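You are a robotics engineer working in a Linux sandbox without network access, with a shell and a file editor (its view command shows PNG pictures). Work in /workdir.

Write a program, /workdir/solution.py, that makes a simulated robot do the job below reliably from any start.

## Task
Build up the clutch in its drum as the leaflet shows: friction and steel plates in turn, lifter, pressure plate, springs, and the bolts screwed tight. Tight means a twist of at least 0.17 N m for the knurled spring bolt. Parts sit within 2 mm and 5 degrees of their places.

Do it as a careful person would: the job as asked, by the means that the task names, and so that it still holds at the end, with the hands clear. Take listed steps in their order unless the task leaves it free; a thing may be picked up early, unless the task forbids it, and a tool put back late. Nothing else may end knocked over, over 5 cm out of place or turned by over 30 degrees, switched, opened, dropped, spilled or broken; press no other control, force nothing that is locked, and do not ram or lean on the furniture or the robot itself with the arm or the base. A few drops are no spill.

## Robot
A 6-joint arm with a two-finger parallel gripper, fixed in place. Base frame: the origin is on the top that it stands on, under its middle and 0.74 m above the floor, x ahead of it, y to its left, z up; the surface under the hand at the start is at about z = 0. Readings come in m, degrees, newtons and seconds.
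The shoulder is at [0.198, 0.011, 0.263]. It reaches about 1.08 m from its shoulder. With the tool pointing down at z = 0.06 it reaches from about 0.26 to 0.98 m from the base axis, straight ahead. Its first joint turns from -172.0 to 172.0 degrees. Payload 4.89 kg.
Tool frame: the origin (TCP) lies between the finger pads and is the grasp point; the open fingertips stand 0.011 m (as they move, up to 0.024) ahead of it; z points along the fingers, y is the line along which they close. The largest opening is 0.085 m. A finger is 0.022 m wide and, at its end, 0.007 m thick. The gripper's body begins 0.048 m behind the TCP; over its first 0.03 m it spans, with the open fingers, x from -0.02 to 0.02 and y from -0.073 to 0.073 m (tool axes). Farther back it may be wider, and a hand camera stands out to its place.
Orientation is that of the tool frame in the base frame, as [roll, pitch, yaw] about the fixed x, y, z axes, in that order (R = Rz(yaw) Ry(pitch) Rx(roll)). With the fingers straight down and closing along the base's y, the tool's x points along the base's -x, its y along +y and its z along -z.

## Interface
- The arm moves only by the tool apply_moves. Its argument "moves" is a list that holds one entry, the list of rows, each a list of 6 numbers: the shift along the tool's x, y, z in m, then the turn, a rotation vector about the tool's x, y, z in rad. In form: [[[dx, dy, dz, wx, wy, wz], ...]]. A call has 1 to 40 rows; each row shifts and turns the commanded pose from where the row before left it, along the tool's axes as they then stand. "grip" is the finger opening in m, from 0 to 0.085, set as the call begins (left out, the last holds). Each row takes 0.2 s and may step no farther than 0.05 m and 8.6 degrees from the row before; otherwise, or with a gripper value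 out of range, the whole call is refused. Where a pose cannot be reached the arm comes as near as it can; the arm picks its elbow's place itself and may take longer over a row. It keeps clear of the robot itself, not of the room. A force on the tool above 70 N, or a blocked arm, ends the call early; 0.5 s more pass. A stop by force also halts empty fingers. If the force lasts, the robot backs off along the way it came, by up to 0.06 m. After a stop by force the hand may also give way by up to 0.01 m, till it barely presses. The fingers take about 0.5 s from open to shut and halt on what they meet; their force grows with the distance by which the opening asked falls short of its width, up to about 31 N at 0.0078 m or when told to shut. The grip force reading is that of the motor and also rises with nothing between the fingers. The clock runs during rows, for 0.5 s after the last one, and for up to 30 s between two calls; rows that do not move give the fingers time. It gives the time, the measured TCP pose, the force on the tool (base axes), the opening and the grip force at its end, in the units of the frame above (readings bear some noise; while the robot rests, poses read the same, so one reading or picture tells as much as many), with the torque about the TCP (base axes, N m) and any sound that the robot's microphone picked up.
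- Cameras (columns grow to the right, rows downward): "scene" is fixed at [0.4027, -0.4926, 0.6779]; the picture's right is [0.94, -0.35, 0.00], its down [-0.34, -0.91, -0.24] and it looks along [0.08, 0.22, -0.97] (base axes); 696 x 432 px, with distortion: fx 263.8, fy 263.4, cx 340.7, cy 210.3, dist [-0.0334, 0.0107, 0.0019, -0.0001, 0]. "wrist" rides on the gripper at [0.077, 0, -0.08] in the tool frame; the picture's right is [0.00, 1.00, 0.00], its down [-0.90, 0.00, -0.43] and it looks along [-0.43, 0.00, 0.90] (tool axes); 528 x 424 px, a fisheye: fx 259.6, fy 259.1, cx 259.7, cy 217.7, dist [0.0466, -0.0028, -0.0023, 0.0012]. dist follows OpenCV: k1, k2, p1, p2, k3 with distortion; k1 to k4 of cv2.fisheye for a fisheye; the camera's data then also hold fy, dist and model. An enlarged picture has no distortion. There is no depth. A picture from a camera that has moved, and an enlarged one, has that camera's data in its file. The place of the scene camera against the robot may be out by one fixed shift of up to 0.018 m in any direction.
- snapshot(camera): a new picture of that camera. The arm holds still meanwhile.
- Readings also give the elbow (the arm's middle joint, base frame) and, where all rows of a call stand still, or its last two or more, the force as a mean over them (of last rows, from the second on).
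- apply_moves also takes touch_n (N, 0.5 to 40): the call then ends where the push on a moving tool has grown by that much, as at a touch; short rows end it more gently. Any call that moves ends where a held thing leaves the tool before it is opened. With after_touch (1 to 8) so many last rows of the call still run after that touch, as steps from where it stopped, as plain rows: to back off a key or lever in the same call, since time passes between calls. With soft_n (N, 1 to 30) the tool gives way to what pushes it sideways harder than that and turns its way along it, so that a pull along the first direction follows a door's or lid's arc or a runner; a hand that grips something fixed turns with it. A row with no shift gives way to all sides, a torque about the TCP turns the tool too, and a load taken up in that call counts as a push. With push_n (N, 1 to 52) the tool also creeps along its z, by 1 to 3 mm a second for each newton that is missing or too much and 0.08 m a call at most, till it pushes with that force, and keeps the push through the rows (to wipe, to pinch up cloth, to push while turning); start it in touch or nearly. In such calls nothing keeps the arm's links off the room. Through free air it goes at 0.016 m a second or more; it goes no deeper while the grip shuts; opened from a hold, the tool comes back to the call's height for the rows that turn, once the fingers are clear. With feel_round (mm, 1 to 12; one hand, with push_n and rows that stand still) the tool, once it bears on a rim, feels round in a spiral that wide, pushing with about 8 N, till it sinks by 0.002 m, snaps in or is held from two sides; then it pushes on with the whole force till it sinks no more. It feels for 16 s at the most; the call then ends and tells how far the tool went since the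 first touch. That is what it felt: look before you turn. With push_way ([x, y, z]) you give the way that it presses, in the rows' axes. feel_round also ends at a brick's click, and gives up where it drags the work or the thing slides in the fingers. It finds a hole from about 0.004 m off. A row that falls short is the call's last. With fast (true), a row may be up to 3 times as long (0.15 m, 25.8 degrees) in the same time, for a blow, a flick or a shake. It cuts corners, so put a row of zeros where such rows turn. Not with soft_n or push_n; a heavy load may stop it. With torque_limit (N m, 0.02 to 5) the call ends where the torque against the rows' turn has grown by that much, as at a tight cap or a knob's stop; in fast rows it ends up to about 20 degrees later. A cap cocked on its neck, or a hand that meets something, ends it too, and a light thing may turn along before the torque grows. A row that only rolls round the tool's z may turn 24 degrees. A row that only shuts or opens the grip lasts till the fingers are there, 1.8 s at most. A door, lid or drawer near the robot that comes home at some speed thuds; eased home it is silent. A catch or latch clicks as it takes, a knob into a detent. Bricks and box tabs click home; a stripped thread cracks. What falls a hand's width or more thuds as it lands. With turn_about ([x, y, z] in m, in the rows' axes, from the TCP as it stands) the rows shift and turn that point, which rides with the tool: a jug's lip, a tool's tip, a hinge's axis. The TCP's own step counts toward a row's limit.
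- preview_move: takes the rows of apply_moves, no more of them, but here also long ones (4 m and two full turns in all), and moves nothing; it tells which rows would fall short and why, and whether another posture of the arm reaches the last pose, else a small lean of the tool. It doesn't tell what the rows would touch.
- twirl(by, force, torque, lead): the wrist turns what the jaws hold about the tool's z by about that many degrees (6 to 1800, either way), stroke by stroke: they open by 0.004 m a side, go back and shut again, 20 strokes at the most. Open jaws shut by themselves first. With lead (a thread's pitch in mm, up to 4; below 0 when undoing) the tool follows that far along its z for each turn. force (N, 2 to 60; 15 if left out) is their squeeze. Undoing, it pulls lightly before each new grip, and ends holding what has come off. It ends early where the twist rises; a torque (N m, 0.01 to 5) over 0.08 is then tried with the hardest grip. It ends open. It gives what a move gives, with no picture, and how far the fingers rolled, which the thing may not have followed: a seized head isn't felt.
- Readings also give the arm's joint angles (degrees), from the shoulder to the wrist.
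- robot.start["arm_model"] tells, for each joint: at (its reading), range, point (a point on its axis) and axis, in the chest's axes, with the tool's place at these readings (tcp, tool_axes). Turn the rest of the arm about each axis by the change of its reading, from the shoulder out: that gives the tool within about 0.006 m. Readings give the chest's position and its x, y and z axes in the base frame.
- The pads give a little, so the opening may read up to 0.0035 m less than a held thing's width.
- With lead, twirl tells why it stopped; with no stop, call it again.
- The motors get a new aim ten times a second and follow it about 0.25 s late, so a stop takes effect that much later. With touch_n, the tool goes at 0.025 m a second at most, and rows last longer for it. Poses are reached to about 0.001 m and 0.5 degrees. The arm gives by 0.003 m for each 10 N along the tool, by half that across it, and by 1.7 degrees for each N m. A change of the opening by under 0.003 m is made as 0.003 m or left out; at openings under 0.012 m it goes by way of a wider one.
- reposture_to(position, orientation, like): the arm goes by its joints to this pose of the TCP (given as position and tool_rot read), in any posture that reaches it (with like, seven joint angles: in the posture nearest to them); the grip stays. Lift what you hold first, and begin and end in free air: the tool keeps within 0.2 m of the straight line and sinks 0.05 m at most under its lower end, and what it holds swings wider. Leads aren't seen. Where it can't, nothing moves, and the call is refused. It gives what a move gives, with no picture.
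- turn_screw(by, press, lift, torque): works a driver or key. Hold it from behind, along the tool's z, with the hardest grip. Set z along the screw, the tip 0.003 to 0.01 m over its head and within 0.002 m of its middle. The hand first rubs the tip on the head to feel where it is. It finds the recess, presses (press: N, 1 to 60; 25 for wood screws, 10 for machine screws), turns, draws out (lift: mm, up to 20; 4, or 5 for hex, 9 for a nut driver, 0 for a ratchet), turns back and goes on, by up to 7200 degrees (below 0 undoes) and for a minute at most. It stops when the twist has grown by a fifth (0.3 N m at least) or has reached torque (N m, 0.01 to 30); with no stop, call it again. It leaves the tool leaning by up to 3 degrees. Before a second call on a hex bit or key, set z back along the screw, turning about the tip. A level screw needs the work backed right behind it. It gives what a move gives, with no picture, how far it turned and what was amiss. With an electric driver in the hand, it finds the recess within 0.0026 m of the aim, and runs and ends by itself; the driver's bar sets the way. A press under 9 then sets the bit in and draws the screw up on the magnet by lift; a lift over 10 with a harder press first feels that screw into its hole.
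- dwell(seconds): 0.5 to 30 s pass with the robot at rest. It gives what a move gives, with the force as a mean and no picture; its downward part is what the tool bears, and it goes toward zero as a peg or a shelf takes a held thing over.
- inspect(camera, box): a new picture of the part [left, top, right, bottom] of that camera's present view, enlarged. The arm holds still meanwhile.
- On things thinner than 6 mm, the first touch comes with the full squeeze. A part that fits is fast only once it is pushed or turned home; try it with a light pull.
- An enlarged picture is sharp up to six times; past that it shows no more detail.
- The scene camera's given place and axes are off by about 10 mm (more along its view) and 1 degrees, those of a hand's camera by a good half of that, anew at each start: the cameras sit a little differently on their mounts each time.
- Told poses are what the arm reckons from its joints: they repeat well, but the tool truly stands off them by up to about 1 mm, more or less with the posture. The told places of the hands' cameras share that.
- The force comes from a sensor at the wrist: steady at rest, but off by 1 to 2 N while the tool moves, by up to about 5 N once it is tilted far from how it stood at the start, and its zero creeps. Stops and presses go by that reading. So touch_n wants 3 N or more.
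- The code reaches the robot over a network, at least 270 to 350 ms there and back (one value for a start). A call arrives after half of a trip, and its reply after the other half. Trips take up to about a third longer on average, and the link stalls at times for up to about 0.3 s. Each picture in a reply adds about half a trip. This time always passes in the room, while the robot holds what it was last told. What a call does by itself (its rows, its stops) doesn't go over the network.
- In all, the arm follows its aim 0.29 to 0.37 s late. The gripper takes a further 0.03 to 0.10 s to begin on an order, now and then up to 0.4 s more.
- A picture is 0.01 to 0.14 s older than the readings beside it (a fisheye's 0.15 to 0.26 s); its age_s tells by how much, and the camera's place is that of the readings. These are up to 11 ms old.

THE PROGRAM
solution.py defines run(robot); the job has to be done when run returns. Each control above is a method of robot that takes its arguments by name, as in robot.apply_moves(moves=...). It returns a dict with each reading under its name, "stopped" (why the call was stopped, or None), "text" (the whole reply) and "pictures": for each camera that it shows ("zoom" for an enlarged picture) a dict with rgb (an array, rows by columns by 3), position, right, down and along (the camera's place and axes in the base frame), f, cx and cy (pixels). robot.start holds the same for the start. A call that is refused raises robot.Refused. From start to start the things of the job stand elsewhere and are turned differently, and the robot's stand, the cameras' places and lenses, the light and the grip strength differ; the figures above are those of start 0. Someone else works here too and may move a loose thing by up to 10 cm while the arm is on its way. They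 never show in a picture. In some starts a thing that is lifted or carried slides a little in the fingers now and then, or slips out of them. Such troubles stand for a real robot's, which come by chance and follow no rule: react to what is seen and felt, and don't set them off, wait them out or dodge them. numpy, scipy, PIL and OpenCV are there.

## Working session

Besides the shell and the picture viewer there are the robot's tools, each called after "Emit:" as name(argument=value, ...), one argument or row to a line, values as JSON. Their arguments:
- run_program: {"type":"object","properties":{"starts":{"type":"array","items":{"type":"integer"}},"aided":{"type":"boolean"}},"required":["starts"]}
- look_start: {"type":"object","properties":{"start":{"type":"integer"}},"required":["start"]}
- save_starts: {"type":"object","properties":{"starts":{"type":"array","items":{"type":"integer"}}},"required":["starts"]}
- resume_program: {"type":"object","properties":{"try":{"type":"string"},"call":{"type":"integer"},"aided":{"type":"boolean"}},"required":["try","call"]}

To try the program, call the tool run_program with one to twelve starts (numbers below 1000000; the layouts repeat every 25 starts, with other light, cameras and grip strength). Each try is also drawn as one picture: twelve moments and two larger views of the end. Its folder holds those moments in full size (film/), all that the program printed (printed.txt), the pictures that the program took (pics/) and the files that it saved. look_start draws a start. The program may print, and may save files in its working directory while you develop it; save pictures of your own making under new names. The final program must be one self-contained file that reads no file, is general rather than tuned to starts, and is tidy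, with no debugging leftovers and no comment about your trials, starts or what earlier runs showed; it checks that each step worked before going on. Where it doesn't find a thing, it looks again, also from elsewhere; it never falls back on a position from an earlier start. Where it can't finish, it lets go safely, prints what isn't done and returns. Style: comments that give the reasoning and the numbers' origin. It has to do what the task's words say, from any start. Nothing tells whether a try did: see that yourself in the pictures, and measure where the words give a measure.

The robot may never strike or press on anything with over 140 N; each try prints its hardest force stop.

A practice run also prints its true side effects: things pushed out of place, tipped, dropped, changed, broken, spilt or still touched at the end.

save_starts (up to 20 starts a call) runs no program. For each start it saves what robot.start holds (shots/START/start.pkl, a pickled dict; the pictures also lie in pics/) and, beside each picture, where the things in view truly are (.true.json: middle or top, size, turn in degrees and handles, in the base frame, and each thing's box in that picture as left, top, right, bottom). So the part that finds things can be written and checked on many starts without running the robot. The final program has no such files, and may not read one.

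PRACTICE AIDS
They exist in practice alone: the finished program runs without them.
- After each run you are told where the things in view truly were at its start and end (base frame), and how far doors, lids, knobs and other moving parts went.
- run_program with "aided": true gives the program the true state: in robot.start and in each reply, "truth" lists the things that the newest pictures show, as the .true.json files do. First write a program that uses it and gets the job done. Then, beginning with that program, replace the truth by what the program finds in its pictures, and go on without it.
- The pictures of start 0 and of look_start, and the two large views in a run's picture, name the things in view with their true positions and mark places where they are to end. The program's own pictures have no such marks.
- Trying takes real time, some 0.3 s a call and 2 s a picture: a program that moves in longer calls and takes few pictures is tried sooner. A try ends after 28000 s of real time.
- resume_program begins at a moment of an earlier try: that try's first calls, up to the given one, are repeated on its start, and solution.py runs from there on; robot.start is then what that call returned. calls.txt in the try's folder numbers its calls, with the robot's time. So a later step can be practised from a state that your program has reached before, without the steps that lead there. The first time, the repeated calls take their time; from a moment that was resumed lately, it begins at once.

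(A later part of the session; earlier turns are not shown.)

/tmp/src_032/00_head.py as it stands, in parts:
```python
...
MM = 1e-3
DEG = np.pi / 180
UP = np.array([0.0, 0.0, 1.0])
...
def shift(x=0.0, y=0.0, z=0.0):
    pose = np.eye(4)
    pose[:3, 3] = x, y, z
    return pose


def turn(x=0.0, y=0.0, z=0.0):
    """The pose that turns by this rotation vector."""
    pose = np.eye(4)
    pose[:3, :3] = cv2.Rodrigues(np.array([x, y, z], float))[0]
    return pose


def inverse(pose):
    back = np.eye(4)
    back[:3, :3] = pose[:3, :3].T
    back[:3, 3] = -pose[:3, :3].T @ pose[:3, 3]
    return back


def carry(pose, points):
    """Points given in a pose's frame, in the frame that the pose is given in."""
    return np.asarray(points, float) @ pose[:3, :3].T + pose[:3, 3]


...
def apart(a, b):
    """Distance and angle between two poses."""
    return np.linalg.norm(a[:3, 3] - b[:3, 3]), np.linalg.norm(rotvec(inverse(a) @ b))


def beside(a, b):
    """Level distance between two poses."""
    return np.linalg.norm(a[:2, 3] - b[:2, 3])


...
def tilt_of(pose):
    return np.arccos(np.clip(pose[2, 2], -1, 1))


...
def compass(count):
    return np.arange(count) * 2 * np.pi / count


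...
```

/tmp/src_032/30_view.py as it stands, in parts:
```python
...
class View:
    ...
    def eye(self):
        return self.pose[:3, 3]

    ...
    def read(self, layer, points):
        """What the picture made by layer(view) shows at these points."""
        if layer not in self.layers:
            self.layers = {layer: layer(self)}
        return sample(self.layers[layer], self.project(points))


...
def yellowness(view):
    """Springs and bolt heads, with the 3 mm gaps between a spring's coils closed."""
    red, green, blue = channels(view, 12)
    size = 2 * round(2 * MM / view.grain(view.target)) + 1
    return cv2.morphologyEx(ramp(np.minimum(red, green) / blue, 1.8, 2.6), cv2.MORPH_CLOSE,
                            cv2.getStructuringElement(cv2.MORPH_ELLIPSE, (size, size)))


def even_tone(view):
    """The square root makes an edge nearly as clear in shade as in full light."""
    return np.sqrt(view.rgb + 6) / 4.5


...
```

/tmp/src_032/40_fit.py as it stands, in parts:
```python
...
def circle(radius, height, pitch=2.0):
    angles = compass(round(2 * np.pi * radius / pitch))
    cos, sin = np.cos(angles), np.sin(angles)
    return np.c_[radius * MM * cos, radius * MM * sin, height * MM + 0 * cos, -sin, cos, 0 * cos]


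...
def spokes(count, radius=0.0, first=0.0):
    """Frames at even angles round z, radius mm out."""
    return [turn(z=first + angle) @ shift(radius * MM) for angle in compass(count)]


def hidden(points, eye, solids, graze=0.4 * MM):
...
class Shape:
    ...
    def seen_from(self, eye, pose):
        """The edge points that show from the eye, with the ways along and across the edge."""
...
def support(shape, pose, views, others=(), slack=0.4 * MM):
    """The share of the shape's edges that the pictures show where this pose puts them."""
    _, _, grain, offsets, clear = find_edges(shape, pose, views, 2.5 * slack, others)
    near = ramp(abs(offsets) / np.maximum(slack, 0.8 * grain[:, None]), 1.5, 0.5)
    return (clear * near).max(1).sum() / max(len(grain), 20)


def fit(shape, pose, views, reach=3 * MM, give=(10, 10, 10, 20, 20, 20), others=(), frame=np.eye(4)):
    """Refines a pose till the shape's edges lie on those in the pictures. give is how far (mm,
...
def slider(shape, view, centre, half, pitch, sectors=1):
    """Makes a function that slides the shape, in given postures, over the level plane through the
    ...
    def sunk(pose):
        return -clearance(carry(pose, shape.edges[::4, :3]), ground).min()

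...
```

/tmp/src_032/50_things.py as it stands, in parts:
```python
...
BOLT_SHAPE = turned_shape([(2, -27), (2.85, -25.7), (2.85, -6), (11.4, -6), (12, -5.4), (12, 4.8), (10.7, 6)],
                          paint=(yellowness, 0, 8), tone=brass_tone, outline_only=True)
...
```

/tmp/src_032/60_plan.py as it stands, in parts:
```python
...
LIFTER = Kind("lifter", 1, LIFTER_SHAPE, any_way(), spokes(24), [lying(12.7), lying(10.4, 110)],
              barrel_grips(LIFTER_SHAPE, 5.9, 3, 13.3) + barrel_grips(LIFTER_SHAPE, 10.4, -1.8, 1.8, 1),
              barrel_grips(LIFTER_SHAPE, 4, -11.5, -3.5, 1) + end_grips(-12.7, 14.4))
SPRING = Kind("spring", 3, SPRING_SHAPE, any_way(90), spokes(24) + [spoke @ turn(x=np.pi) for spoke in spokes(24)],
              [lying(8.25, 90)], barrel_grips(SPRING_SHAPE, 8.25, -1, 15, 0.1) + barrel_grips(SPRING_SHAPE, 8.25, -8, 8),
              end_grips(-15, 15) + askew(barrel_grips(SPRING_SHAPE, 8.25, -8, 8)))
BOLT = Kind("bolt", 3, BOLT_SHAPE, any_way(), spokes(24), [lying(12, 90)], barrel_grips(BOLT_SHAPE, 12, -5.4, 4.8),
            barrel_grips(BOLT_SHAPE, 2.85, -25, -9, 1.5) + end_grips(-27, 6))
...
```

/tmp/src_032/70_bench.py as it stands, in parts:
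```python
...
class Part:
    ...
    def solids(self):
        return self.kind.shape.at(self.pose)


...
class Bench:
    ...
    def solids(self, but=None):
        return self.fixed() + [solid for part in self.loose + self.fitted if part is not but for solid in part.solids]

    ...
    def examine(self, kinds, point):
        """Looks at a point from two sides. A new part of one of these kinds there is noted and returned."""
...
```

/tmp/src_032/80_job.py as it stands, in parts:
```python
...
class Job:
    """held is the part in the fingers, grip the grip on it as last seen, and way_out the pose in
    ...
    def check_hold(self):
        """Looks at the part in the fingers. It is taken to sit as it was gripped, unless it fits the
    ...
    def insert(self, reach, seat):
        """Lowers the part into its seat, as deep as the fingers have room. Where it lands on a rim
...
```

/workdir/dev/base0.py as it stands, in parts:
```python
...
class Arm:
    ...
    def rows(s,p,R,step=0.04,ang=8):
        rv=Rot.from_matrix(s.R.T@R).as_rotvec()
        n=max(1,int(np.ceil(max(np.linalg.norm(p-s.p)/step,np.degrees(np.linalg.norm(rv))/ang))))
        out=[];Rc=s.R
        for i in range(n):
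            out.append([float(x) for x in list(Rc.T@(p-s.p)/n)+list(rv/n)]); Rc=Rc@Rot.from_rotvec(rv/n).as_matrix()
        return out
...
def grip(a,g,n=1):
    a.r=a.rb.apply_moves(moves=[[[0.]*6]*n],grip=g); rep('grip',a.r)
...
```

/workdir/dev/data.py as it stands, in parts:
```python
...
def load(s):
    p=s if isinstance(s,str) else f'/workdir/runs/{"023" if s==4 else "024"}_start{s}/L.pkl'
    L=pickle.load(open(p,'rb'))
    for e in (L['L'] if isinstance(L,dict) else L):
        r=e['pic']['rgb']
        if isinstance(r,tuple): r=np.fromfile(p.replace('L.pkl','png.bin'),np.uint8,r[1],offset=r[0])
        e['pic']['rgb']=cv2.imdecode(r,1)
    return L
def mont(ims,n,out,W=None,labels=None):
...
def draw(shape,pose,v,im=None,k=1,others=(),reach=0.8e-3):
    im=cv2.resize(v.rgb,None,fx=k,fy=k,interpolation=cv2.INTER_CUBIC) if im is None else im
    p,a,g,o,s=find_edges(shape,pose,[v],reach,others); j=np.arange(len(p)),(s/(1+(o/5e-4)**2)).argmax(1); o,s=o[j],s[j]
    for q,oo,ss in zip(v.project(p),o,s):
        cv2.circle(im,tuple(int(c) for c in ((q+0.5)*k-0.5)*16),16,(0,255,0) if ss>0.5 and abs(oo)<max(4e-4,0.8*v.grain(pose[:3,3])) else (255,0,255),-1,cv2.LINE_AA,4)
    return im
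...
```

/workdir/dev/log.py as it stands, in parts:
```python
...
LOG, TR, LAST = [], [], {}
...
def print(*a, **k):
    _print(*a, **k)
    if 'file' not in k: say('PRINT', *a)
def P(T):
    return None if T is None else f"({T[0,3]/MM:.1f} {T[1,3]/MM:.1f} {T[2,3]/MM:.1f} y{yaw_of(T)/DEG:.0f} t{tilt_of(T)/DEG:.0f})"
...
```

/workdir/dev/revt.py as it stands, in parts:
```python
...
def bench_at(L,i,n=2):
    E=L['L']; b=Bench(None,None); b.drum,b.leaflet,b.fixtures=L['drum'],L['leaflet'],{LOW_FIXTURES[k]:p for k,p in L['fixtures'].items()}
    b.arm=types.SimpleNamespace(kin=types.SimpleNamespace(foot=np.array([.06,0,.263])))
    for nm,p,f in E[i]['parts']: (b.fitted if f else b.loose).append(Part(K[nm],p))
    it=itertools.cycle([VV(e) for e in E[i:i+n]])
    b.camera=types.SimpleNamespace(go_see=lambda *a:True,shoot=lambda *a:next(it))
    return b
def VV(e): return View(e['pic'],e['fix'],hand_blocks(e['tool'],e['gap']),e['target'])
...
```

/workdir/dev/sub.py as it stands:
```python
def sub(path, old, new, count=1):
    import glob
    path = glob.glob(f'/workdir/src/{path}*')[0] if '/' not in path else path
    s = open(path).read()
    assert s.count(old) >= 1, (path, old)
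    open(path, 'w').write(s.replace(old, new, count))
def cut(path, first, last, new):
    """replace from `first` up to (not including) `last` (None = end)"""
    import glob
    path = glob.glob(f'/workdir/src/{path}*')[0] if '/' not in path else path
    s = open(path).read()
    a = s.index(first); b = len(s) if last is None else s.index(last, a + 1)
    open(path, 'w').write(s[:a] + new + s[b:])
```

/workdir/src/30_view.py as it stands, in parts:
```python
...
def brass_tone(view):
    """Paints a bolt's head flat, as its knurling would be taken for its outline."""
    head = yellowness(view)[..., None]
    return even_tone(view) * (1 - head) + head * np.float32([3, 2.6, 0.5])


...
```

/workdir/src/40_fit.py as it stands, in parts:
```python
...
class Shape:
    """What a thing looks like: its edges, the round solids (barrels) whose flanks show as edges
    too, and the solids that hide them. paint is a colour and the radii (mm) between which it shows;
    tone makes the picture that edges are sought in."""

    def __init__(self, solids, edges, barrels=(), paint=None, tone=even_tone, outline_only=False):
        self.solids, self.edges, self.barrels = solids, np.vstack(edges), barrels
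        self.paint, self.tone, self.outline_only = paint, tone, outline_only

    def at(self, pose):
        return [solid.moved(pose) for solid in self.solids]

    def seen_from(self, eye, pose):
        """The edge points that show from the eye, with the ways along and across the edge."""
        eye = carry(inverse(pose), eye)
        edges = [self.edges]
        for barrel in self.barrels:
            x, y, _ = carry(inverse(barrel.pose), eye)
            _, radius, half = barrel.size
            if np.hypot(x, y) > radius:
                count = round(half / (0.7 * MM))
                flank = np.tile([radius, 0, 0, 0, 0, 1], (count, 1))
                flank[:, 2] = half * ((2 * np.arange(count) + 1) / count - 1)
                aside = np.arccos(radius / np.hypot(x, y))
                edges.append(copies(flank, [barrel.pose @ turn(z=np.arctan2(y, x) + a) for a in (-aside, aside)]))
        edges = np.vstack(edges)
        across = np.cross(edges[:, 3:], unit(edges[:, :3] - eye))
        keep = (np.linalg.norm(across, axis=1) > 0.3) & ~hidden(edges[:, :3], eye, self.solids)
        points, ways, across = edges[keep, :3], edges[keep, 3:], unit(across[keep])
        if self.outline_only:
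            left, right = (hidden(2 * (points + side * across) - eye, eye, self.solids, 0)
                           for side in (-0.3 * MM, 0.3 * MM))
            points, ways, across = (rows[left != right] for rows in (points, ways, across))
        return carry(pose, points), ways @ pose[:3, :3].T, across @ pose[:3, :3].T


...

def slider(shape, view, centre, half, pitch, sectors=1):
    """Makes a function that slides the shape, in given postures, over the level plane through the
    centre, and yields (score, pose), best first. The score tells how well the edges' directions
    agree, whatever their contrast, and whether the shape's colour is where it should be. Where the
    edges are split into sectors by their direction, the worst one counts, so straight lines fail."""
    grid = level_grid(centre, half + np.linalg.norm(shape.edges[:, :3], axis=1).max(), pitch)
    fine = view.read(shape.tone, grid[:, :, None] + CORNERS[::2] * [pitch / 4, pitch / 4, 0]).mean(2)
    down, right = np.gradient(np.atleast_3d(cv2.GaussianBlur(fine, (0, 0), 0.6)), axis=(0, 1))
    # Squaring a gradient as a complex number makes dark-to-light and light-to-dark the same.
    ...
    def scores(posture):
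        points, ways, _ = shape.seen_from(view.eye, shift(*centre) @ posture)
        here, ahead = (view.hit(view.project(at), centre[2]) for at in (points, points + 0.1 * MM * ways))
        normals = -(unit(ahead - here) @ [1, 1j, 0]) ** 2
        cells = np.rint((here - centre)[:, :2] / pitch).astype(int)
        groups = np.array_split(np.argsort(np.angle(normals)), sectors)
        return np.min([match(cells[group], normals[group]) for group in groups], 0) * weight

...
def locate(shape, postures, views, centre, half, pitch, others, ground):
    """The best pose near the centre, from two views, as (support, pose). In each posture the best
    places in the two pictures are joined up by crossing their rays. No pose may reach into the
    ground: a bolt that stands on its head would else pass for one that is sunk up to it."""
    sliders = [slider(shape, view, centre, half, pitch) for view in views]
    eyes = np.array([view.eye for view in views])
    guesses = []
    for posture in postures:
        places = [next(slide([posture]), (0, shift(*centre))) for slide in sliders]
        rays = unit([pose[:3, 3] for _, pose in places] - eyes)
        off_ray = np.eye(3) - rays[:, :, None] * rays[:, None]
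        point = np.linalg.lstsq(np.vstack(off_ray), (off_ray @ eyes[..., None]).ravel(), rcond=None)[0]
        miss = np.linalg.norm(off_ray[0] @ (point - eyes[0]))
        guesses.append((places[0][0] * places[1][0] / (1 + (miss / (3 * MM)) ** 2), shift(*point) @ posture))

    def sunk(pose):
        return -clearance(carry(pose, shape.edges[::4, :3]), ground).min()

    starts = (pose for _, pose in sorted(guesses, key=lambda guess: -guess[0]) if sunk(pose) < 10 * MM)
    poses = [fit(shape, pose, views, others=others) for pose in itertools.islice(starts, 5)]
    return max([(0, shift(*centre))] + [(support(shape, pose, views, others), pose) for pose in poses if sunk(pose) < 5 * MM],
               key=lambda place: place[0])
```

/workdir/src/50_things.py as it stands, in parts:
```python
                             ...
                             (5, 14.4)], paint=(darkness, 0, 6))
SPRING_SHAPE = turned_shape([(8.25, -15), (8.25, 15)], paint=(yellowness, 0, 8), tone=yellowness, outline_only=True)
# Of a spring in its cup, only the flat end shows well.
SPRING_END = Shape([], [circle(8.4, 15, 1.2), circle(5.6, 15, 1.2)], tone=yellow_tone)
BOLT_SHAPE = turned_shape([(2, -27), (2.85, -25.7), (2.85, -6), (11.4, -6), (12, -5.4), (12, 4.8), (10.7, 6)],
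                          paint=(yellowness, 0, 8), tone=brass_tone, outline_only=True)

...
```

```bash
cd /workdir && python - <<'EOF'
import sys; sys.path.insert(0,'dev')
from sub import *
sub('40','''    tone makes the picture that edges are sought in."""

    def __init__(self, solids, edges, barrels=(), paint=None, tone=even_tone, outline_only=False):
        self.solids, self.edges, self.barrels = solids, np.vstack(edges), barrels
        self.paint, self.tone, self.outline_only = paint, tone, outline_only
''','''    tone makes the picture that edges are sought in. Below the height ribbed (mm), coils or knurling
    leave only the outline to go by."""

    def __init__(self, solids, edges, barrels=(), paint=None, tone=even_tone, ribbed=None):
        self.solids, self.edges, self.barrels = solids, np.vstack(edges), barrels
        self.paint, self.tone, self.ribbed = paint, tone, ribbed
''')
sub('40','''        if self.outline_only:
''','''        if self.ribbed:
''')
sub('40','''            points, ways, across = (rows[left != right] for rows in (points, ways, across))
''','''            keep = (left != right) | (points[:, 2] > self.ribbed * MM)
            points, ways, across = points[keep], ways[keep], across[keep]
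''')
sub('50','tone=yellowness, outline_only=True)','tone=yellowness, ribbed=16)')
sub('50','''(12, 4.8), (10.7, 6)],
                          paint=(yellowness, 0, 8), tone=brass_tone, outline_only=True)''','''(12, 4.8), (10.8, 6),
                           (3.6, 6)], paint=(yellowness, 0, 8), tone=brass_tone, ribbed=5)''')
EOF
cat > dev/boltt.py <<'EOF'
exec(open('/workdir/dev/revt.py').read())
OUT=[]; LOG=[{}]
def say(*a): OUT.append(a)
def near(kind,pose,TR):
    key = {'spring': 'clutch spring'}.get(kind.name, kind.name)
    c = carry(pose, [0, 0, {'bolt': -0.0105, 'lifter': 0.001}.get(kind.name, 0)])
    T = [t for t in TR if key in t['name']]
    if not T: return np.full(3,99.),None
    t = min(T, key=lambda t: np.linalg.norm(t['centre'] - c)); return (c-t['centre'])/MM,t
def pc(x,r=1): return np.nanpercentile(x,[0,10,50,90,97,100]).round(r)
def holds(kind,injs=((0,0),(4,3),(-3,4),(2.5,-4.5))):
    H=[e for e in pickle.load(open('/tmp/setH.pkl','rb')) if e['kind']==kind.name]
    for inj in injs:
        R=[];bad=[]
        for e in H:
            v=VV(e); j=Job.__new__(Job); j.arm=types.SimpleNamespace(pose=e['tool'],gap=e['gap'])
            j.camera=types.SimpleNamespace(shoot=lambda *a:v,mount=inverse(e['tool'])@v.pose)
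            e0,_=near(kind,e['tool']@e['hold'],e['truth'])
            if np.linalg.norm(e0)>9: continue
            hold=e['hold'].copy()
            if np.linalg.norm(e0)>2.2: hold[:3,3]-=(e0*MM@e['tool'][:3,:3])*[1,0,1]
            h=shift(inj[0]*MM,0,inj[1]*MM)@hold
            j.held=Part(kind,None); j.grip=kind.grips[0]._replace(pose=inverse(h)); j.back_down=lambda:None
            try: j.check_hold()
            except Trouble: bad.append(e['id']+'lost'); continue
            got=inverse(j.grip.pose); R.append((apart(got,hold)[0]/MM,np.arccos(np.clip(got[:3,2]@hold[:3,2],-1,1))/DEG,OUT[-1][1][1]))
            if R[-1][0]>3: bad.append(e['id'])
        R=np.array(R); print(' hold',inj,len(R),'mm',pc(R[:,0]),'deg',pc(R[:,1]),'sup',pc(R[:,2],2),bad[:8],len(bad),flush=True)
def exams(kind):
    R=[];bad=[]
    for L in pickle.load(open('/tmp/setX.pkl','rb')):
        e=L['L'][0]; d,t=near(kind,shift(*e['target']),e['truth'])
        if np.linalg.norm(d)>25 or any(n==kind.name and np.linalg.norm(p[:3,3]-t['centre'])<.014 for n,p,f in e['parts']): continue
        b=bench_at(L,0); r=b.examine([kind],e['target'])
        if r is None: bad.append(e['id']+'none'); continue
        d,t=near(kind,r.pose,e['truth']); R.append((np.linalg.norm(d),abs(tilt_of(r.pose)/DEG-t['tilt']),support(kind.shape,r.pose,[VV(x) for x in L['L']],b.solids(r))))
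        if R[-1][0]>3 or R[-1][1]>6: bad.append((e['id'],np.round(R[-1],1)))
    R=np.array(R); print(' exam',len(R),'mm',pc(R[:,0]),'deg',pc(R[:,1]),'sup',pc(R[:,2],2),bad,flush=True)
def sits(kind):
    R=[];odd=[]
    for L in pickle.load(open('/tmp/setS.pkl','rb')):
        e=L['L'][0]; b=bench_at(L,0); vs=[VV(x) for x in L['L']]
        for k,p in enumerate(b.fitted):
            if p.kind is kind and all(beside(p.pose,o.pose)>.015 for o in b.fitted[k+1:]+b.loose):
                ok=b.sits(p,vs); d,t=near(kind,p.pose,e['truth'])
                if np.linalg.norm(d)<3.3 and ok and OUT[-1][2]>0.55: R.append(OUT[-1][2])
                else: odd.append((e['id'],ok,*OUT[-1][2:4],d.round()))
    print(' sits',len(R),pc(R,2),*odd,sep='\n   ',flush=True)
if sys.argv[0].endswith('boltt.py'):
    for w in map(float,sys.argv[1:]):
        def tone(view,w=w):
            head = w*yellowness(view)[..., None]
            return even_tone(view) * (1 - head) + head * np.float32([3, 2.6, 0.5])
        BOLT_SHAPE.tone=tone; print('paint',w)
        holds(BOLT); exams(BOLT); sits(BOLT)
EOF
(OMP_NUM_THREADS=1 python dev/boltt.py 0.75 > /tmp/b1.txt 2>&1 &) ; time OMP_NUM_THREADS=1 python dev/boltt.py 0.5; sleep 5; cat /tmp/b1.txt
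```

```text
paint 0.5
 hold (0, 0) 157 mm [0.  0.1 0.3 0.7 0.8 2.9] deg [0.  0.1 0.2 0.5 0.8 5.6] sup [0.43 0.62 0.85 0.96 0.98 0.99] [] 0
 hold (4, 3) 157 mm [0.1 0.2 0.7 2.8 4.9 5.5] deg [0.  0.3 0.7 3.2 4.7 6.3] sup [0.46 0.69 0.85 0.97 0.98 0.99] ['50:144', '50:151', '66:120', '54:169', '58:159', '58:166', '58:171', '74:134'] 9
 hold (-3, 4) 157 mm [0.2 0.5 5.  5.  5.  5.5] deg [0.  0.1 0.3 1.5 4.9 6.4] sup [0.4  0.59 0.81 0.91 0.94 0.99] ['50:127', '50:143', '50:144', '50:151', '51:106', '51:111', '51:115', '51:116'] 107
 hold (2.5, -4.5) 157 mm [0.  0.2 2.6 5.1 5.2 5.2] deg [0.  0.1 0.4 1.6 2.7 5.4] sup [0.42 0.62 0.83 0.94 0.98 0.99] ['50:143', '50:151', '50:152', '51:111', '52:99', '52:100', '52:107', '52:108'] 75
 exam 103 mm [ 0.1  0.3  0.7  1.4  2.6 19.2] deg [  0.    0.    0.    0.7   2.2 175.4] sup [0.47 0.73 0.86 0.91 0.94 0.97] [('54:147', array([ 4. , 12.3,  0.5])), ('58:163', array([3.1, 2.3, 0.8])), ('59:149', array([ 19.2, 175.4,   0.8])), '74:109none']
 sits
   287
   [0.73 0.78 0.86 0.92 0.93 0.95]
   ('50:129', False, 0.79, '(0.2 -0.1 -6.8 y-0 t0)', array([-0.,  0.,  6.]))
   ('54:145', False, 0.44, '(-4.0 2.6 3.6 y0 t4)', array([ 3., -1.,  5.]))
   ('59:121', False, 0.47, '(-3.8 -1.7 4.1 y-0 t3)', array([-1.,  2.,  5.]))
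   ('74:107', False, 0.21, '(-0.9 -0.3 2.8 y0 t2)', array([1., 4., 0.]))
paint 0.75
 hold (0, 0) 157 mm [0.  0.1 0.3 0.7 0.9 3. ] deg [0.  0.1 0.2 0.5 0.8 5.8] sup [0.39 0.61 0.83 0.96 0.98 0.99] [] 0
 hold (4, 3) 157 mm [0.1 0.2 0.7 2.8 5.  5.3] deg [0.  0.3 0.7 3.5 4.9 6.3] sup [0.42 0.66 0.83 0.96 0.98 0.99] ['50:151', '66:111', '66:120', '58:158', '58:159', '58:166', '58:171', '70:118'] 11
 hold (-3, 4) 157 mm [0.1 0.4 5.  5.  5.  5.5] deg [0.  0.1 0.3 1.7 4.7 6.3] sup [0.38 0.57 0.8  0.91 0.94 0.99] ['50:127', '50:143', '50:144', '50:151', '50:152', '51:106', '51:111', '51:115'] 102
 hold (2.5, -4.5) 157 mm [0.  0.2 5.1 5.1 5.2 5.3] deg [0.  0.1 0.4 1.6 2.5 5.7] sup [0.42 0.6  0.79 0.94 0.98 0.99] ['50:143', '50:151', '50:152', '51:110', '51:111', '51:115', '52:99', '52:100'] 84
 exam 103 mm [ 0.1  0.4  0.8  1.8 19.1 19.9] deg [  0.    0.    0.    1.  175.3 177.8] sup [0.63 0.71 0.83 0.9  0.93 0.98] [('50:136', array([ 18.8, 174.4,   0.8])), ('54:147', array([ 18.4, 154.2,   0.8])), ('58:155', array([3.1, 0.5, 0.7])), ('58:163', array([3.1, 2.4, 0.8])), ('59:128', array([ 19.8, 177.7,   0.8])), ('59:144', array([ 19.7, 176.7,   0.8])), ('59:149', array([ 19.2, 175.4,   0.8])), ('59:154', array([ 19.9, 177.8,   0.8])), '74:109none']
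 sits
   287
   [0.59 0.71 0.82 0.9  0.93 0.95]
   ('50:129', False, 0.43, '(-0.4 -0.2 0.5 y-0 t1)', array([-0.,  0.,  6.]))
   ('54:145', False, 0.45, '(-4.0 2.5 3.6 y0 t4)', array([ 3., -1.,  5.]))
   ('59:121', False, 0.44, '(-3.7 -1.8 4.2 y-0 t3)', array([-1.,  2.,  5.]))
   ('74:107', False, 0.23, '(-0.9 -0.4 2.8 y-0 t2)', array([1., 4., 0.]))
real	9m19.782s
user	9m11.310s
sys	0m4.017s
```

```bash
cd /workdir && python - <<'EOF'
import sys; sys.path.insert(0,'dev')
from sub import *
sub('40','Below the height ribbed (mm), coils or knurling\n    leave only','Between the heights in ribbed (mm), coils or\n    knurling leave only')
sub('40','keep = (left != right) | (points[:, 2] > self.ribbed * MM)','keep = (left != right) | (np.digitize(points[:, 2] / MM, self.ribbed) != 1)')
sub('50','ribbed=16)','ribbed=(-16, 16))')
sub('50','ribbed=5)','ribbed=(-5.5, 5))')
sub('30','''    """Paints a bolt's head flat, as its knurling would be taken for its outline."""
    head = yellowness(view)[..., None]
''','''    """Paints a bolt's head half over, as its knurling would be taken for its outline."""
    head = yellowness(view)[..., None] / 2
''')
EOF
cat > /tmp/v.py <<'EOF'
exec(open('/workdir/dev/boltt.py').read())
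_loc=locate
def locate(*a):
    r=_loc(*a); print('   loc',round(r[0],2),P(r[1])); return r
ims=[]
for L in pickle.load(open('/tmp/setX.pkl','rb')):
    e=L['L'][0]
    if e['id'] in ('74:109','54:147','59:149','50:136','59:128','59:123'):
        b=bench_at(L,0); r=b.examine([BOLT],e['target']); t=near(BOLT,shift(*e['target']),e['truth'])[1]; print(e['id'],r and P(r.pose),t['centre'],t['tilt'])
        if e['id'] in ('74:109','54:147'):
            vs=[VV(x) for x in L['L']]; scr=b.solids(r)
            p=max((fit(BOLT_SHAPE,shift(*t['centre'])@turn(z=h)@turn(y=t['tilt']*DEG)@shift(z=.0105),vs,others=scr) for h in compass(8)),key=lambda p:support(BOLT_SHAPE,p,vs,scr))
            print(' true',P(p),support(BOLT_SHAPE,p,vs,scr)); ims+=[draw(BOLT_SHAPE,p,v,others=scr)[110:420,110:420] for v in vs]
mont(ims,4,'/tmp/a.png',W=380)
EOF
OMP_NUM_THREADS=1 python /tmp/v.py
```

```text
   loc 0.89 (499.7 -290.1 87.8 y0 t1)
   loc 0.89 (499.7 -290.1 87.8 y0 t1)
50:136 (499.7 -290.1 87.8 y147 t1) [0.5, -0.29, 0.078] 0
   loc 0.42 (592.3 -112.0 80.6 y39 t146)
   loc 0.62 (591.6 -112.9 81.2 y-128 t19)
54:147 (591.6 -112.9 81.2 y-137 t19) [0.592, -0.113, 0.073] 9
 true (591.0 -114.3 83.6 y-91 t10) 0.8665559
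   loc 0.93 (616.2 266.9 83.2 y0 t7)
   loc 0.94 (616.2 266.9 83.1 y120 t7)
59:123 (616.2 266.9 83.1 y-86 t7) [0.616, 0.268, 0.073] 8
   loc 0.81 (616.1 269.1 87.5 y61 t5)
   loc 0.84 (616.0 269.3 88.0 y0 t2)
59:128 (616.0 269.3 88.0 y-161 t2) [0.616, 0.269, 0.078] 0
   loc 0.95 (616.3 269.9 87.9 y180 t0)
   loc 0.95 (616.3 269.9 87.9 y0 t0)
59:149 (616.3 269.9 87.9 y-172 t0) [0.616, 0.269, 0.078] 0
   loc 0.43 (246.0 521.3 66.8 y179 t8)
   loc 0.47 (244.8 522.8 65.0 y29 t27)
74:109 None [0.245, 0.522, 0.077] 20
 true (245.6 518.1 86.8 y-90 t20) 0.93983203
```

View /tmp/a.png

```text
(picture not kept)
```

```bash
cd /workdir && python - <<'EOF'
import sys; sys.path.insert(0,'dev')
from sub import *
sub('40','def slider(shape, view, centre, half, pitch, sectors=1):','def slider(shape, view, centre, half, pitch, sectors=1, others=()):')
sub('40','''        points, ways, _ = shape.seen_from(view.eye, shift(*centre) @ posture)
''','''        points, ways, _ = shape.seen_from(view.eye, shift(*centre) @ posture)
        shown = ~hidden(points, view.eye, others)
        if shown.mean() > 0.5:
            points, ways = points[shown], ways[shown]
''')
sub('40','sliders = [slider(shape, view, centre, half, pitch) for view in views]','sliders = [slider(shape, view, centre, half, pitch, others=others) for view in views]')
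EOF
cat > /tmp/v.py <<'EOF'
exec(open('/workdir/dev/boltt.py').read())
_loc=locate
def locate(*a):
    r=_loc(*a); print('   loc',round(r[0],2),P(r[1])); return r
for L in pickle.load(open('/tmp/setX.pkl','rb')):
    e=L['L'][0]
    if e['id'] in ('74:109','54:147','59:123'):
      for dz in (0,0.013):
        b=bench_at(L,0); r=b.examine([BOLT],e['target']+dz*UP); t=near(BOLT,shift(*e['target']),e['truth'])[1]; print(e['id'],r and P(r.pose),t['centre'],t['tilt'])
EOF
OMP_NUM_THREADS=1 python /tmp/v.py
cat > /tmp/w.py <<'EOF'
exec(open('/workdir/dev/boltt.py').read())
# paint share of what examine accepts, true or phantom
R={}
for L in pickle.load(open('/tmp/setX.pkl','rb')):
    e=L['L'][0]; vs=[VV(x) for x in L['L']]
    for kind in (LIFTER,SPRING,BOLT):
        d,t=near(kind,shift(*e['target']),e['truth']); real=np.linalg.norm(d)<25
        if not real and (kind is not LIFTER or e['id'][:2] not in ('56','59','61')): continue
        if real and kind is not LIFTER and int(e['id'][3:])%3: continue
        b=bench_at(L,0); r=b.examine([kind],e['target'])
        if r is None: continue
        colour,inner,outer=kind.shape.paint; ring=carry(r.pose,circle((inner+3*outer)/4,0)[:,:3])
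        ok=np.linalg.norm(near(kind,r.pose,e['truth'])[0])<4
        R.setdefault((kind.name,ok),[]).append((np.mean([v.read(colour,ring) for v in vs]).round(2),round(support(kind.shape,r.pose,vs),2)))
for k,r in R.items(): print(k,len(r),sorted(r)[:12] if k[1] else sorted(r))
EOF
OMP_NUM_THREADS=1 python /tmp/w.py
```

```text
   loc 0.5 (591.9 -112.4 80.8 y-128 t22)
   loc 0.47 (592.4 -111.6 81.2 y-128 t29)
54:147 None [0.592, -0.113, 0.073] 9
   loc 0.5 (591.3 -112.9 81.1 y57 t159)
   loc 0.57 (591.5 -113.2 81.4 y48 t173)
54:147 (591.5 -113.2 81.4 y54 t173) [0.592, -0.113, 0.073] 9
   loc 0.93 (616.2 266.9 83.1 y120 t7)
   loc 0.94 (616.2 266.9 83.1 y120 t7)
59:123 (616.2 266.9 83.1 y-86 t7) [0.616, 0.268, 0.073] 8
   loc 0.94 (616.2 266.9 83.2 y121 t7)
   loc 0.94 (616.2 266.9 83.1 y120 t7)
59:123 (616.2 266.9 83.2 y-87 t7) [0.616, 0.268, 0.073] 8
   loc 0.47 (244.8 522.8 65.0 y29 t27)
   loc 0.57 (244.3 522.5 62.9 y-32 t62)
74:109 None [0.245, 0.522, 0.077] 20
   loc 0.94 (245.6 518.1 86.8 y-90 t20)
   loc 0.42 (245.1 522.4 66.9 y-179 t18)
74:109 (245.6 518.1 86.8 y-91 t20) [0.245, 0.522, 0.077] 20
('bolt', True) 38 [(0.47, 0.93), (0.55, 0.86), (0.73, 0.87), (0.96, 0.82), (0.96, 0.89), (0.97, 0.87), (0.98, 0.77), (0.98, 0.84), (0.98, 0.84), (0.98, 0.84), (0.98, 0.85), (0.98, 0.89)]
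('lifter', True) 29 [(0.43, 0.88), (0.54, 0.85), (0.69, 0.89), (0.72, 0.87), (0.8, 0.76), (0.86, 0.91), (0.87, 0.85), (0.87, 0.86), (0.87, 0.89), (0.88, 0.95), (0.89, 0.83), (0.91, 0.87)]
('spring', True) 21 [(1.0, 0.49), (1.0, 0.58), (1.0, 0.59), (1.0, 0.71), (1.0, 0.72), (1.0, 0.72), (1.0, 0.75), (1.0, 0.76), (1.0, 0.77), (1.0, 0.77), (1.0, 0.79), (1.0, 0.79)]
('lifter', False) 18 [(0.01, 0.58), (0.07, 0.59), (0.11, 0.56), (0.11, 0.6), (0.2, 0.55), (0.22, 0.58), (0.22, 0.59), (0.25, 0.63), (0.27, 0.58), (0.3, 0.62), (0.41, 0.63), (0.49, 0.61), (0.84, 0.59), (1.0, 0.56), (1.0, 0.56), (1.0, 0.56), (1.0, 0.56), (1.0, 0.61)]
```

```bash
cd /workdir && python - <<'EOF'
import sys; sys.path.insert(0,'dev')
from sub import *
sub('40','def slider(shape, view, centre, half, pitch, sectors=1, others=()):','def slider(shape, view, centre, half, pitch, sectors=1):')
sub('40','''        shown = ~hidden(points, view.eye, others)
        if shown.mean() > 0.5:
            points, ways = points[shown], ways[shown]
''','')
sub('40',', others=others) for view in views]',') for view in views]')
cut('40','    starts = (pose for _, pose in sorted(guesses',None,'''    def best_from(starts, best):
        poses = [fit(shape, pose, views, others=others) for pose in starts]
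        return max([best] + [(support(shape, pose, views, others), pose) for pose in poses if sunk(pose) < 5 * MM],
                   key=lambda place: place[0])

    ranked = (pose for _, pose in sorted(guesses, key=lambda guess: -guess[0]) if sunk(pose) < 10 * MM)
    best = best_from(itertools.islice(ranked, 5), (0, shift(*centre)))
    # A fit may have taken a neighbour's edge for one of its own, so it is tried tipped and raised too.
    tips = [turn(*spoke[:3, 0] * 14 * DEG) for spoke in spokes(4)] + [np.eye(4), turn(x=np.pi)]
    return best_from((shift(z=2 * MM) @ best[1] @ tip for tip in tips[:6 if shape.barrels else 0]), best)
''')
EOF
OMP_NUM_THREADS=1 python /tmp/v.py
cat > /tmp/w.py <<'EOF'
exec(open('/workdir/dev/boltt.py').read())
for k in sys.argv[1:]: print(k); exams(K[k])
EOF
(OMP_NUM_THREADS=1 python /tmp/w.py bolt > /tmp/b1.txt 2>&1 &) ; time OMP_NUM_THREADS=1 python /tmp/w.py lifter spring; sleep 30; cat /tmp/b1.txt
```

```text
   loc 0.86 (591.0 -114.2 83.6 y-139 t10)
   loc 0.86 (591.0 -114.3 83.6 y-121 t10)
54:147 (591.0 -114.2 83.6 y-166 t10) [0.592, -0.113, 0.073] 9
   loc 0.86 (591.0 -114.3 83.6 y-121 t10)
   loc 0.86 (591.0 -114.3 83.6 y-121 t10)
54:147 (591.0 -114.3 83.6 y-169 t10) [0.592, -0.113, 0.073] 9
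   loc 0.93 (616.2 266.9 83.2 y-0 t7)
   loc 0.94 (616.2 266.9 83.2 y120 t7)
59:123 (616.2 266.9 83.2 y-87 t7) [0.616, 0.268, 0.073] 8
   loc 0.94 (616.2 266.9 83.2 y120 t7)
   loc 0.94 (616.2 266.9 83.2 y120 t7)
59:123 (616.2 266.9 83.2 y-87 t7) [0.616, 0.268, 0.073] 8
   loc 0.44 (245.0 522.4 64.6 y178 t5)
   loc 0.51 (245.3 523.0 59.9 y-98 t163)
   loc 0.51 (244.4 522.7 63.1 y-168 t161)
   loc 0.49 (244.8 522.8 65.6 y29 t31)
74:109 None [0.245, 0.522, 0.077] 20
   loc 0.94 (245.6 518.1 86.8 y-90 t20)
   loc 0.43 (245.1 522.5 66.8 y-179 t18)
74:109 (245.6 518.1 86.8 y-90 t20) [0.245, 0.522, 0.077] 20
lifter
 exam 29 mm [0.2 0.4 0.7 1.1 1.4 1.7] deg [0. 0. 0. 1. 1. 1.] sup [0.76 0.83 0.88 0.92 0.93 0.95] []
spring
 exam 89 mm [0.1 0.3 0.6 1.3 1.9 2.7] deg [ 0.   0.   0.   0.   7.8 64.2] sup [0.49 0.64 0.76 0.86 0.9  0.95] [('51:35', array([1.9, 9. , 0.8])), ('51:43', array([0.9, 7.1, 0.9])), ('68:33', array([ 0.3, 64.2,  0.9])), ('59:134', array([ 1.2, 10. ,  0.6])), ('72:41', array([0.7, 7. , 0.8]))]
real	3m24.813s
user	3m21.294s
sys	0m1.470s
```

```bash
cd /workdir && cat /tmp/b1.txt; cat dev/mock.py; ls runs | tail -60 | tr '\n' ' '; ls shots | tr '\n' ' '
```

```text
# whole job on a kinematic mock; layouts from old survey data (number) or from a run folder
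exec(open('/workdir/dev/data.py').read())
import traceback
KK=dict(fri=FRICTION,ste=STEEL,pre=PRESSURE,lif=LIFTER,spr=SPRING,bol=BOLT)
VERB=os.environ.get('V')
def say(*a): pass
def P(T): return f"({T[0,3]/MM:.0f} {T[1,3]/MM:.0f} {T[2,3]/MM:.0f} t{tilt_of(T)/DEG:.0f})"
class Mock:
    class Refused(Exception): pass
    def __init__(s,start):
        s.start=start; a=Arm(s); s.kin=a.kin; s.pose=a.pose; s.side=a.side; s.gap=a.gap; s.t=0; s.turns=0; s.flips=0
    def rep(s,**k):
        lim=s.kin.limits.copy(); s.kin.limits+=np.array([-3,3])*DEG
        q=s.kin.joints(s.pose,s.side)[0]; s.kin.limits=lim
        assert np.isfinite(q).all(),'unreachable'
        return dict(dict(stopped=None,t=s.t,position=s.pose[:3,3].tolist(),tool_rot=Rotation.from_matrix(s.pose[:3,:3]).as_euler('xyz',degrees=True),contact_force=[0,0,0],ft_torque=[0,0,0.3*(s.gap<0.03)],finger_gap=s.gap,finger_force=0,**{'joint angles':np.insert(q/DEG,2,0)}),**k)
    def apply_moves(s,moves,grip=None,**k):
        assert 1<=len(moves[0])<=40
        for r in moves[0]:
            roll=np.linalg.norm(r[:5])<1e-9
            assert np.linalg.norm(r[:3])<=0.05 and np.linalg.norm(r[3:])<=(24 if roll else 8.6)*DEG,r
            s.pose=s.pose@shift(*r[:3])@turn(*r[3:]); s.t+=0.2
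        s.t+=1
        if grip is not None: s.gap=grip if grip else (J.grip.width if J.held else 0.024)
        return s.rep()
    def reposture_to(s,position,orientation,like):
        s.pose=shift(*position); s.pose[:3,:3]=Rotation.from_euler('xyz',orientation,degrees=True).as_matrix(); s.side=np.sign(like[5]); s.flips+=1; s.t+=3
        return s.rep()
    def twirl(s,by,**k):
        s.turns+=by/360; stop=s.turns>6; s.t+=by/13
        if stop: s.turns=0
        return s.rep(stopped='rose' if stop else None,strokes=1,**{'fingers rolled':by})
def survey(b):
    b.arm.line(shift(z=max(0.34-b.arm.pose[2,3],0))@b.arm.pose,0.02)
    if S.isdigit():
        s=int(S); F={**pickle.load(open('dev/fx0.pkl','rb')),**pickle.load(open('dev/fx1.pkl','rb'))}[s]
        b.drum,b.leaflet,b.fixtures=CAL[s][0],F[0],dict(zip(LOW_FIXTURES,F[1:]))
        b.loose=[Part(KK[k],b.at_rest(KK[k],o['P'])) for k in KK for o in pickle.load(open(f'dev/loc_{k}.pkl','rb')) if o['s']==s]
    else:
        L=pickle.load(open(S+'/L.pkl','rb')); b.drum,b.leaflet,b.fixtures=L['drum'],L['leaflet'],{LOW_FIXTURES[i]:p for i,p in L['fixtures'].items()}
        parts=next((e['parts'] for e in L['L'] if 'confirm' in e.get('by',[])),L['parts'])
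        b.loose=[Part(KK[n[:3]],p) for n,p,f in parts]
    lf,b.leaflet=b.leaflet,None; b.hover(b.drum[:3,3],0); b.leaflet=lf
    print('  missing',[k.name for k in KINDS if b.missing(k)]) if len(b.loose)<13 else 0
def review(b):
    m=b.drum[:3,3]+0.085*UP; E=[]
    for _ in range(2):
        assert b.camera.go_see(m,0.17,b.solids(),UP,E); E.append((b.arm.pose@b.camera.mount)[:3,3]-m)
    return []
_lose=Job.lose
def lose(j,part):
    _lose(j,part); j.strays.pop(); part.pose=j.bench.at_rest(part.kind,shift(z=-SPREAD_RISE*bool(j.grip and j.grip.squeeze and 0))@part.pose); j.bench.loose.append(part)
def search(b,kind):
    p=Part(kind[0],b.drum); p.pose=next(b.parking(p))[0]; b.loose.append(p)
_take=Job.take
ln=lambda T:int(round(np.arccos(-T[2,2].clip(-1,1))/DEG))
def take(j,part,m):
    aside=traceback.extract_stack()[-2].name=='lay_aside'
    if VERB or aside or m.cost>2.5: OUT.append(f"{'*' if aside else ''}{part.kind.name[:3]}{P(part.pose)} {m.cost:.1f} w{m.grip.width/MM:.0f} {ln(m.pick.tool)}/{ln(m.place.tool)}")
    _take(j,part,m)
_go=Job.go_to
def go_to(j,reach,gap=None):
    try: _go(j,reach,gap)
    except Trouble:
        if not os.environ.get('D'): raise
        a=j.arm; load = None if j.held is None else place_spheres(inverse(j.grip.pose)[None], j.held.kind.spheres)[0]
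        goal=shift(*reach.way*RUN_IN)@reach.tool; e=a.kin.joints(goal,reach.side)[0]; W=j.bench.solids(); g=max(a.gap,gap or 0)
        print('NOWAY',j.held and j.held.kind.name,P(a.pose),(a.q/DEG).round(),'->',P(goal),(e/DEG).round(),'gap',g)
        ends=np.array([a.q,e]); print(' end room',a.room(a.kin.poses(ends),ends,g,W,load)/MM)
        c=a.kin.to_plane(ends)
        for k in (0,1):
            w=np.tile(c[k],(8,1)); w[:,2]+=np.arange(8)*0.03; q=a.kin.from_plane(w); print(' up',(a.room(a.kin.poses(q),q,g,W,load)/MM).round(),(a.kin.spare(q)/DEG).round())
        for up in (0,0.1,0.2):
            w=np.linspace(c[0],c[1],14); w[:,2]+=up; q=a.kin.from_plane(w); print(' across',up,(a.room(a.kin.poses(q),q,g,W,load)/MM).round(),(a.room(a.kin.poses(q),q,g,[],load)/MM).round(),(a.kin.spare(q)/DEG).min().round())
        raise SystemError
Job.go_to=go_to; Bench.look_in=lambda b:0; Bench.sits=lambda *a:False
Bench.survey,Bench.review,Bench.confirm,Bench.search,Job.check_hold,Job.lose,Job.take=survey,review,lambda *a:True,search,lambda j:None,lose,take
for S in sys.argv[1:]:
    n=int(S.split('start')[-1])%25; OUT=[]; t=time.time()
    R=Mock(pickle.load(open(f'shots/{n}/start.pkl','rb'))); J=Job(R)
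    try: J.work(); J.stand_clear()
    except SystemError: pass
    except Exception: traceback.print_exc(limit=-4)
    print(S,'undone',len(J.undone()),'t',round(R.t),'flips',R.flips,'cpu',round(time.time()-t),'MB',__import__('resource').getrusage(0).ru_maxrss//1000,' | '.join(OUT),flush=True)
019_start9 020_start9 021_start9 022_start9 023_start4 024_start0 024_start10 024_start12 024_start13 024_start15 024_start16 024_start18 024_start22 024_start23 024_start3 024_start5 024_start8 025_start8 026_start8 028_start3 028_start4 029_start3 029_start4 029_start6 030_start0 030_start10 030_start13 030_start14 030_start15 030_start18 030_start22 030_start23 030_start5 030_start7 030_start8 030_start9 031_start50 031_start51 031_start52 031_start55 031_start60 031_start61 031_start62 031_start64 031_start66 031_start67 031_start68 031_start69 032_start53 032_start54 032_start56 032_start58 032_start59 032_start63 032_start70 032_start71 032_start72 032_start73 032_start74 032_start85 0 1 10 11 12 13 14 15 16 17 18 19 2 20 21 22 23 24 25 26 3 4 5 6 7 8 9 
```

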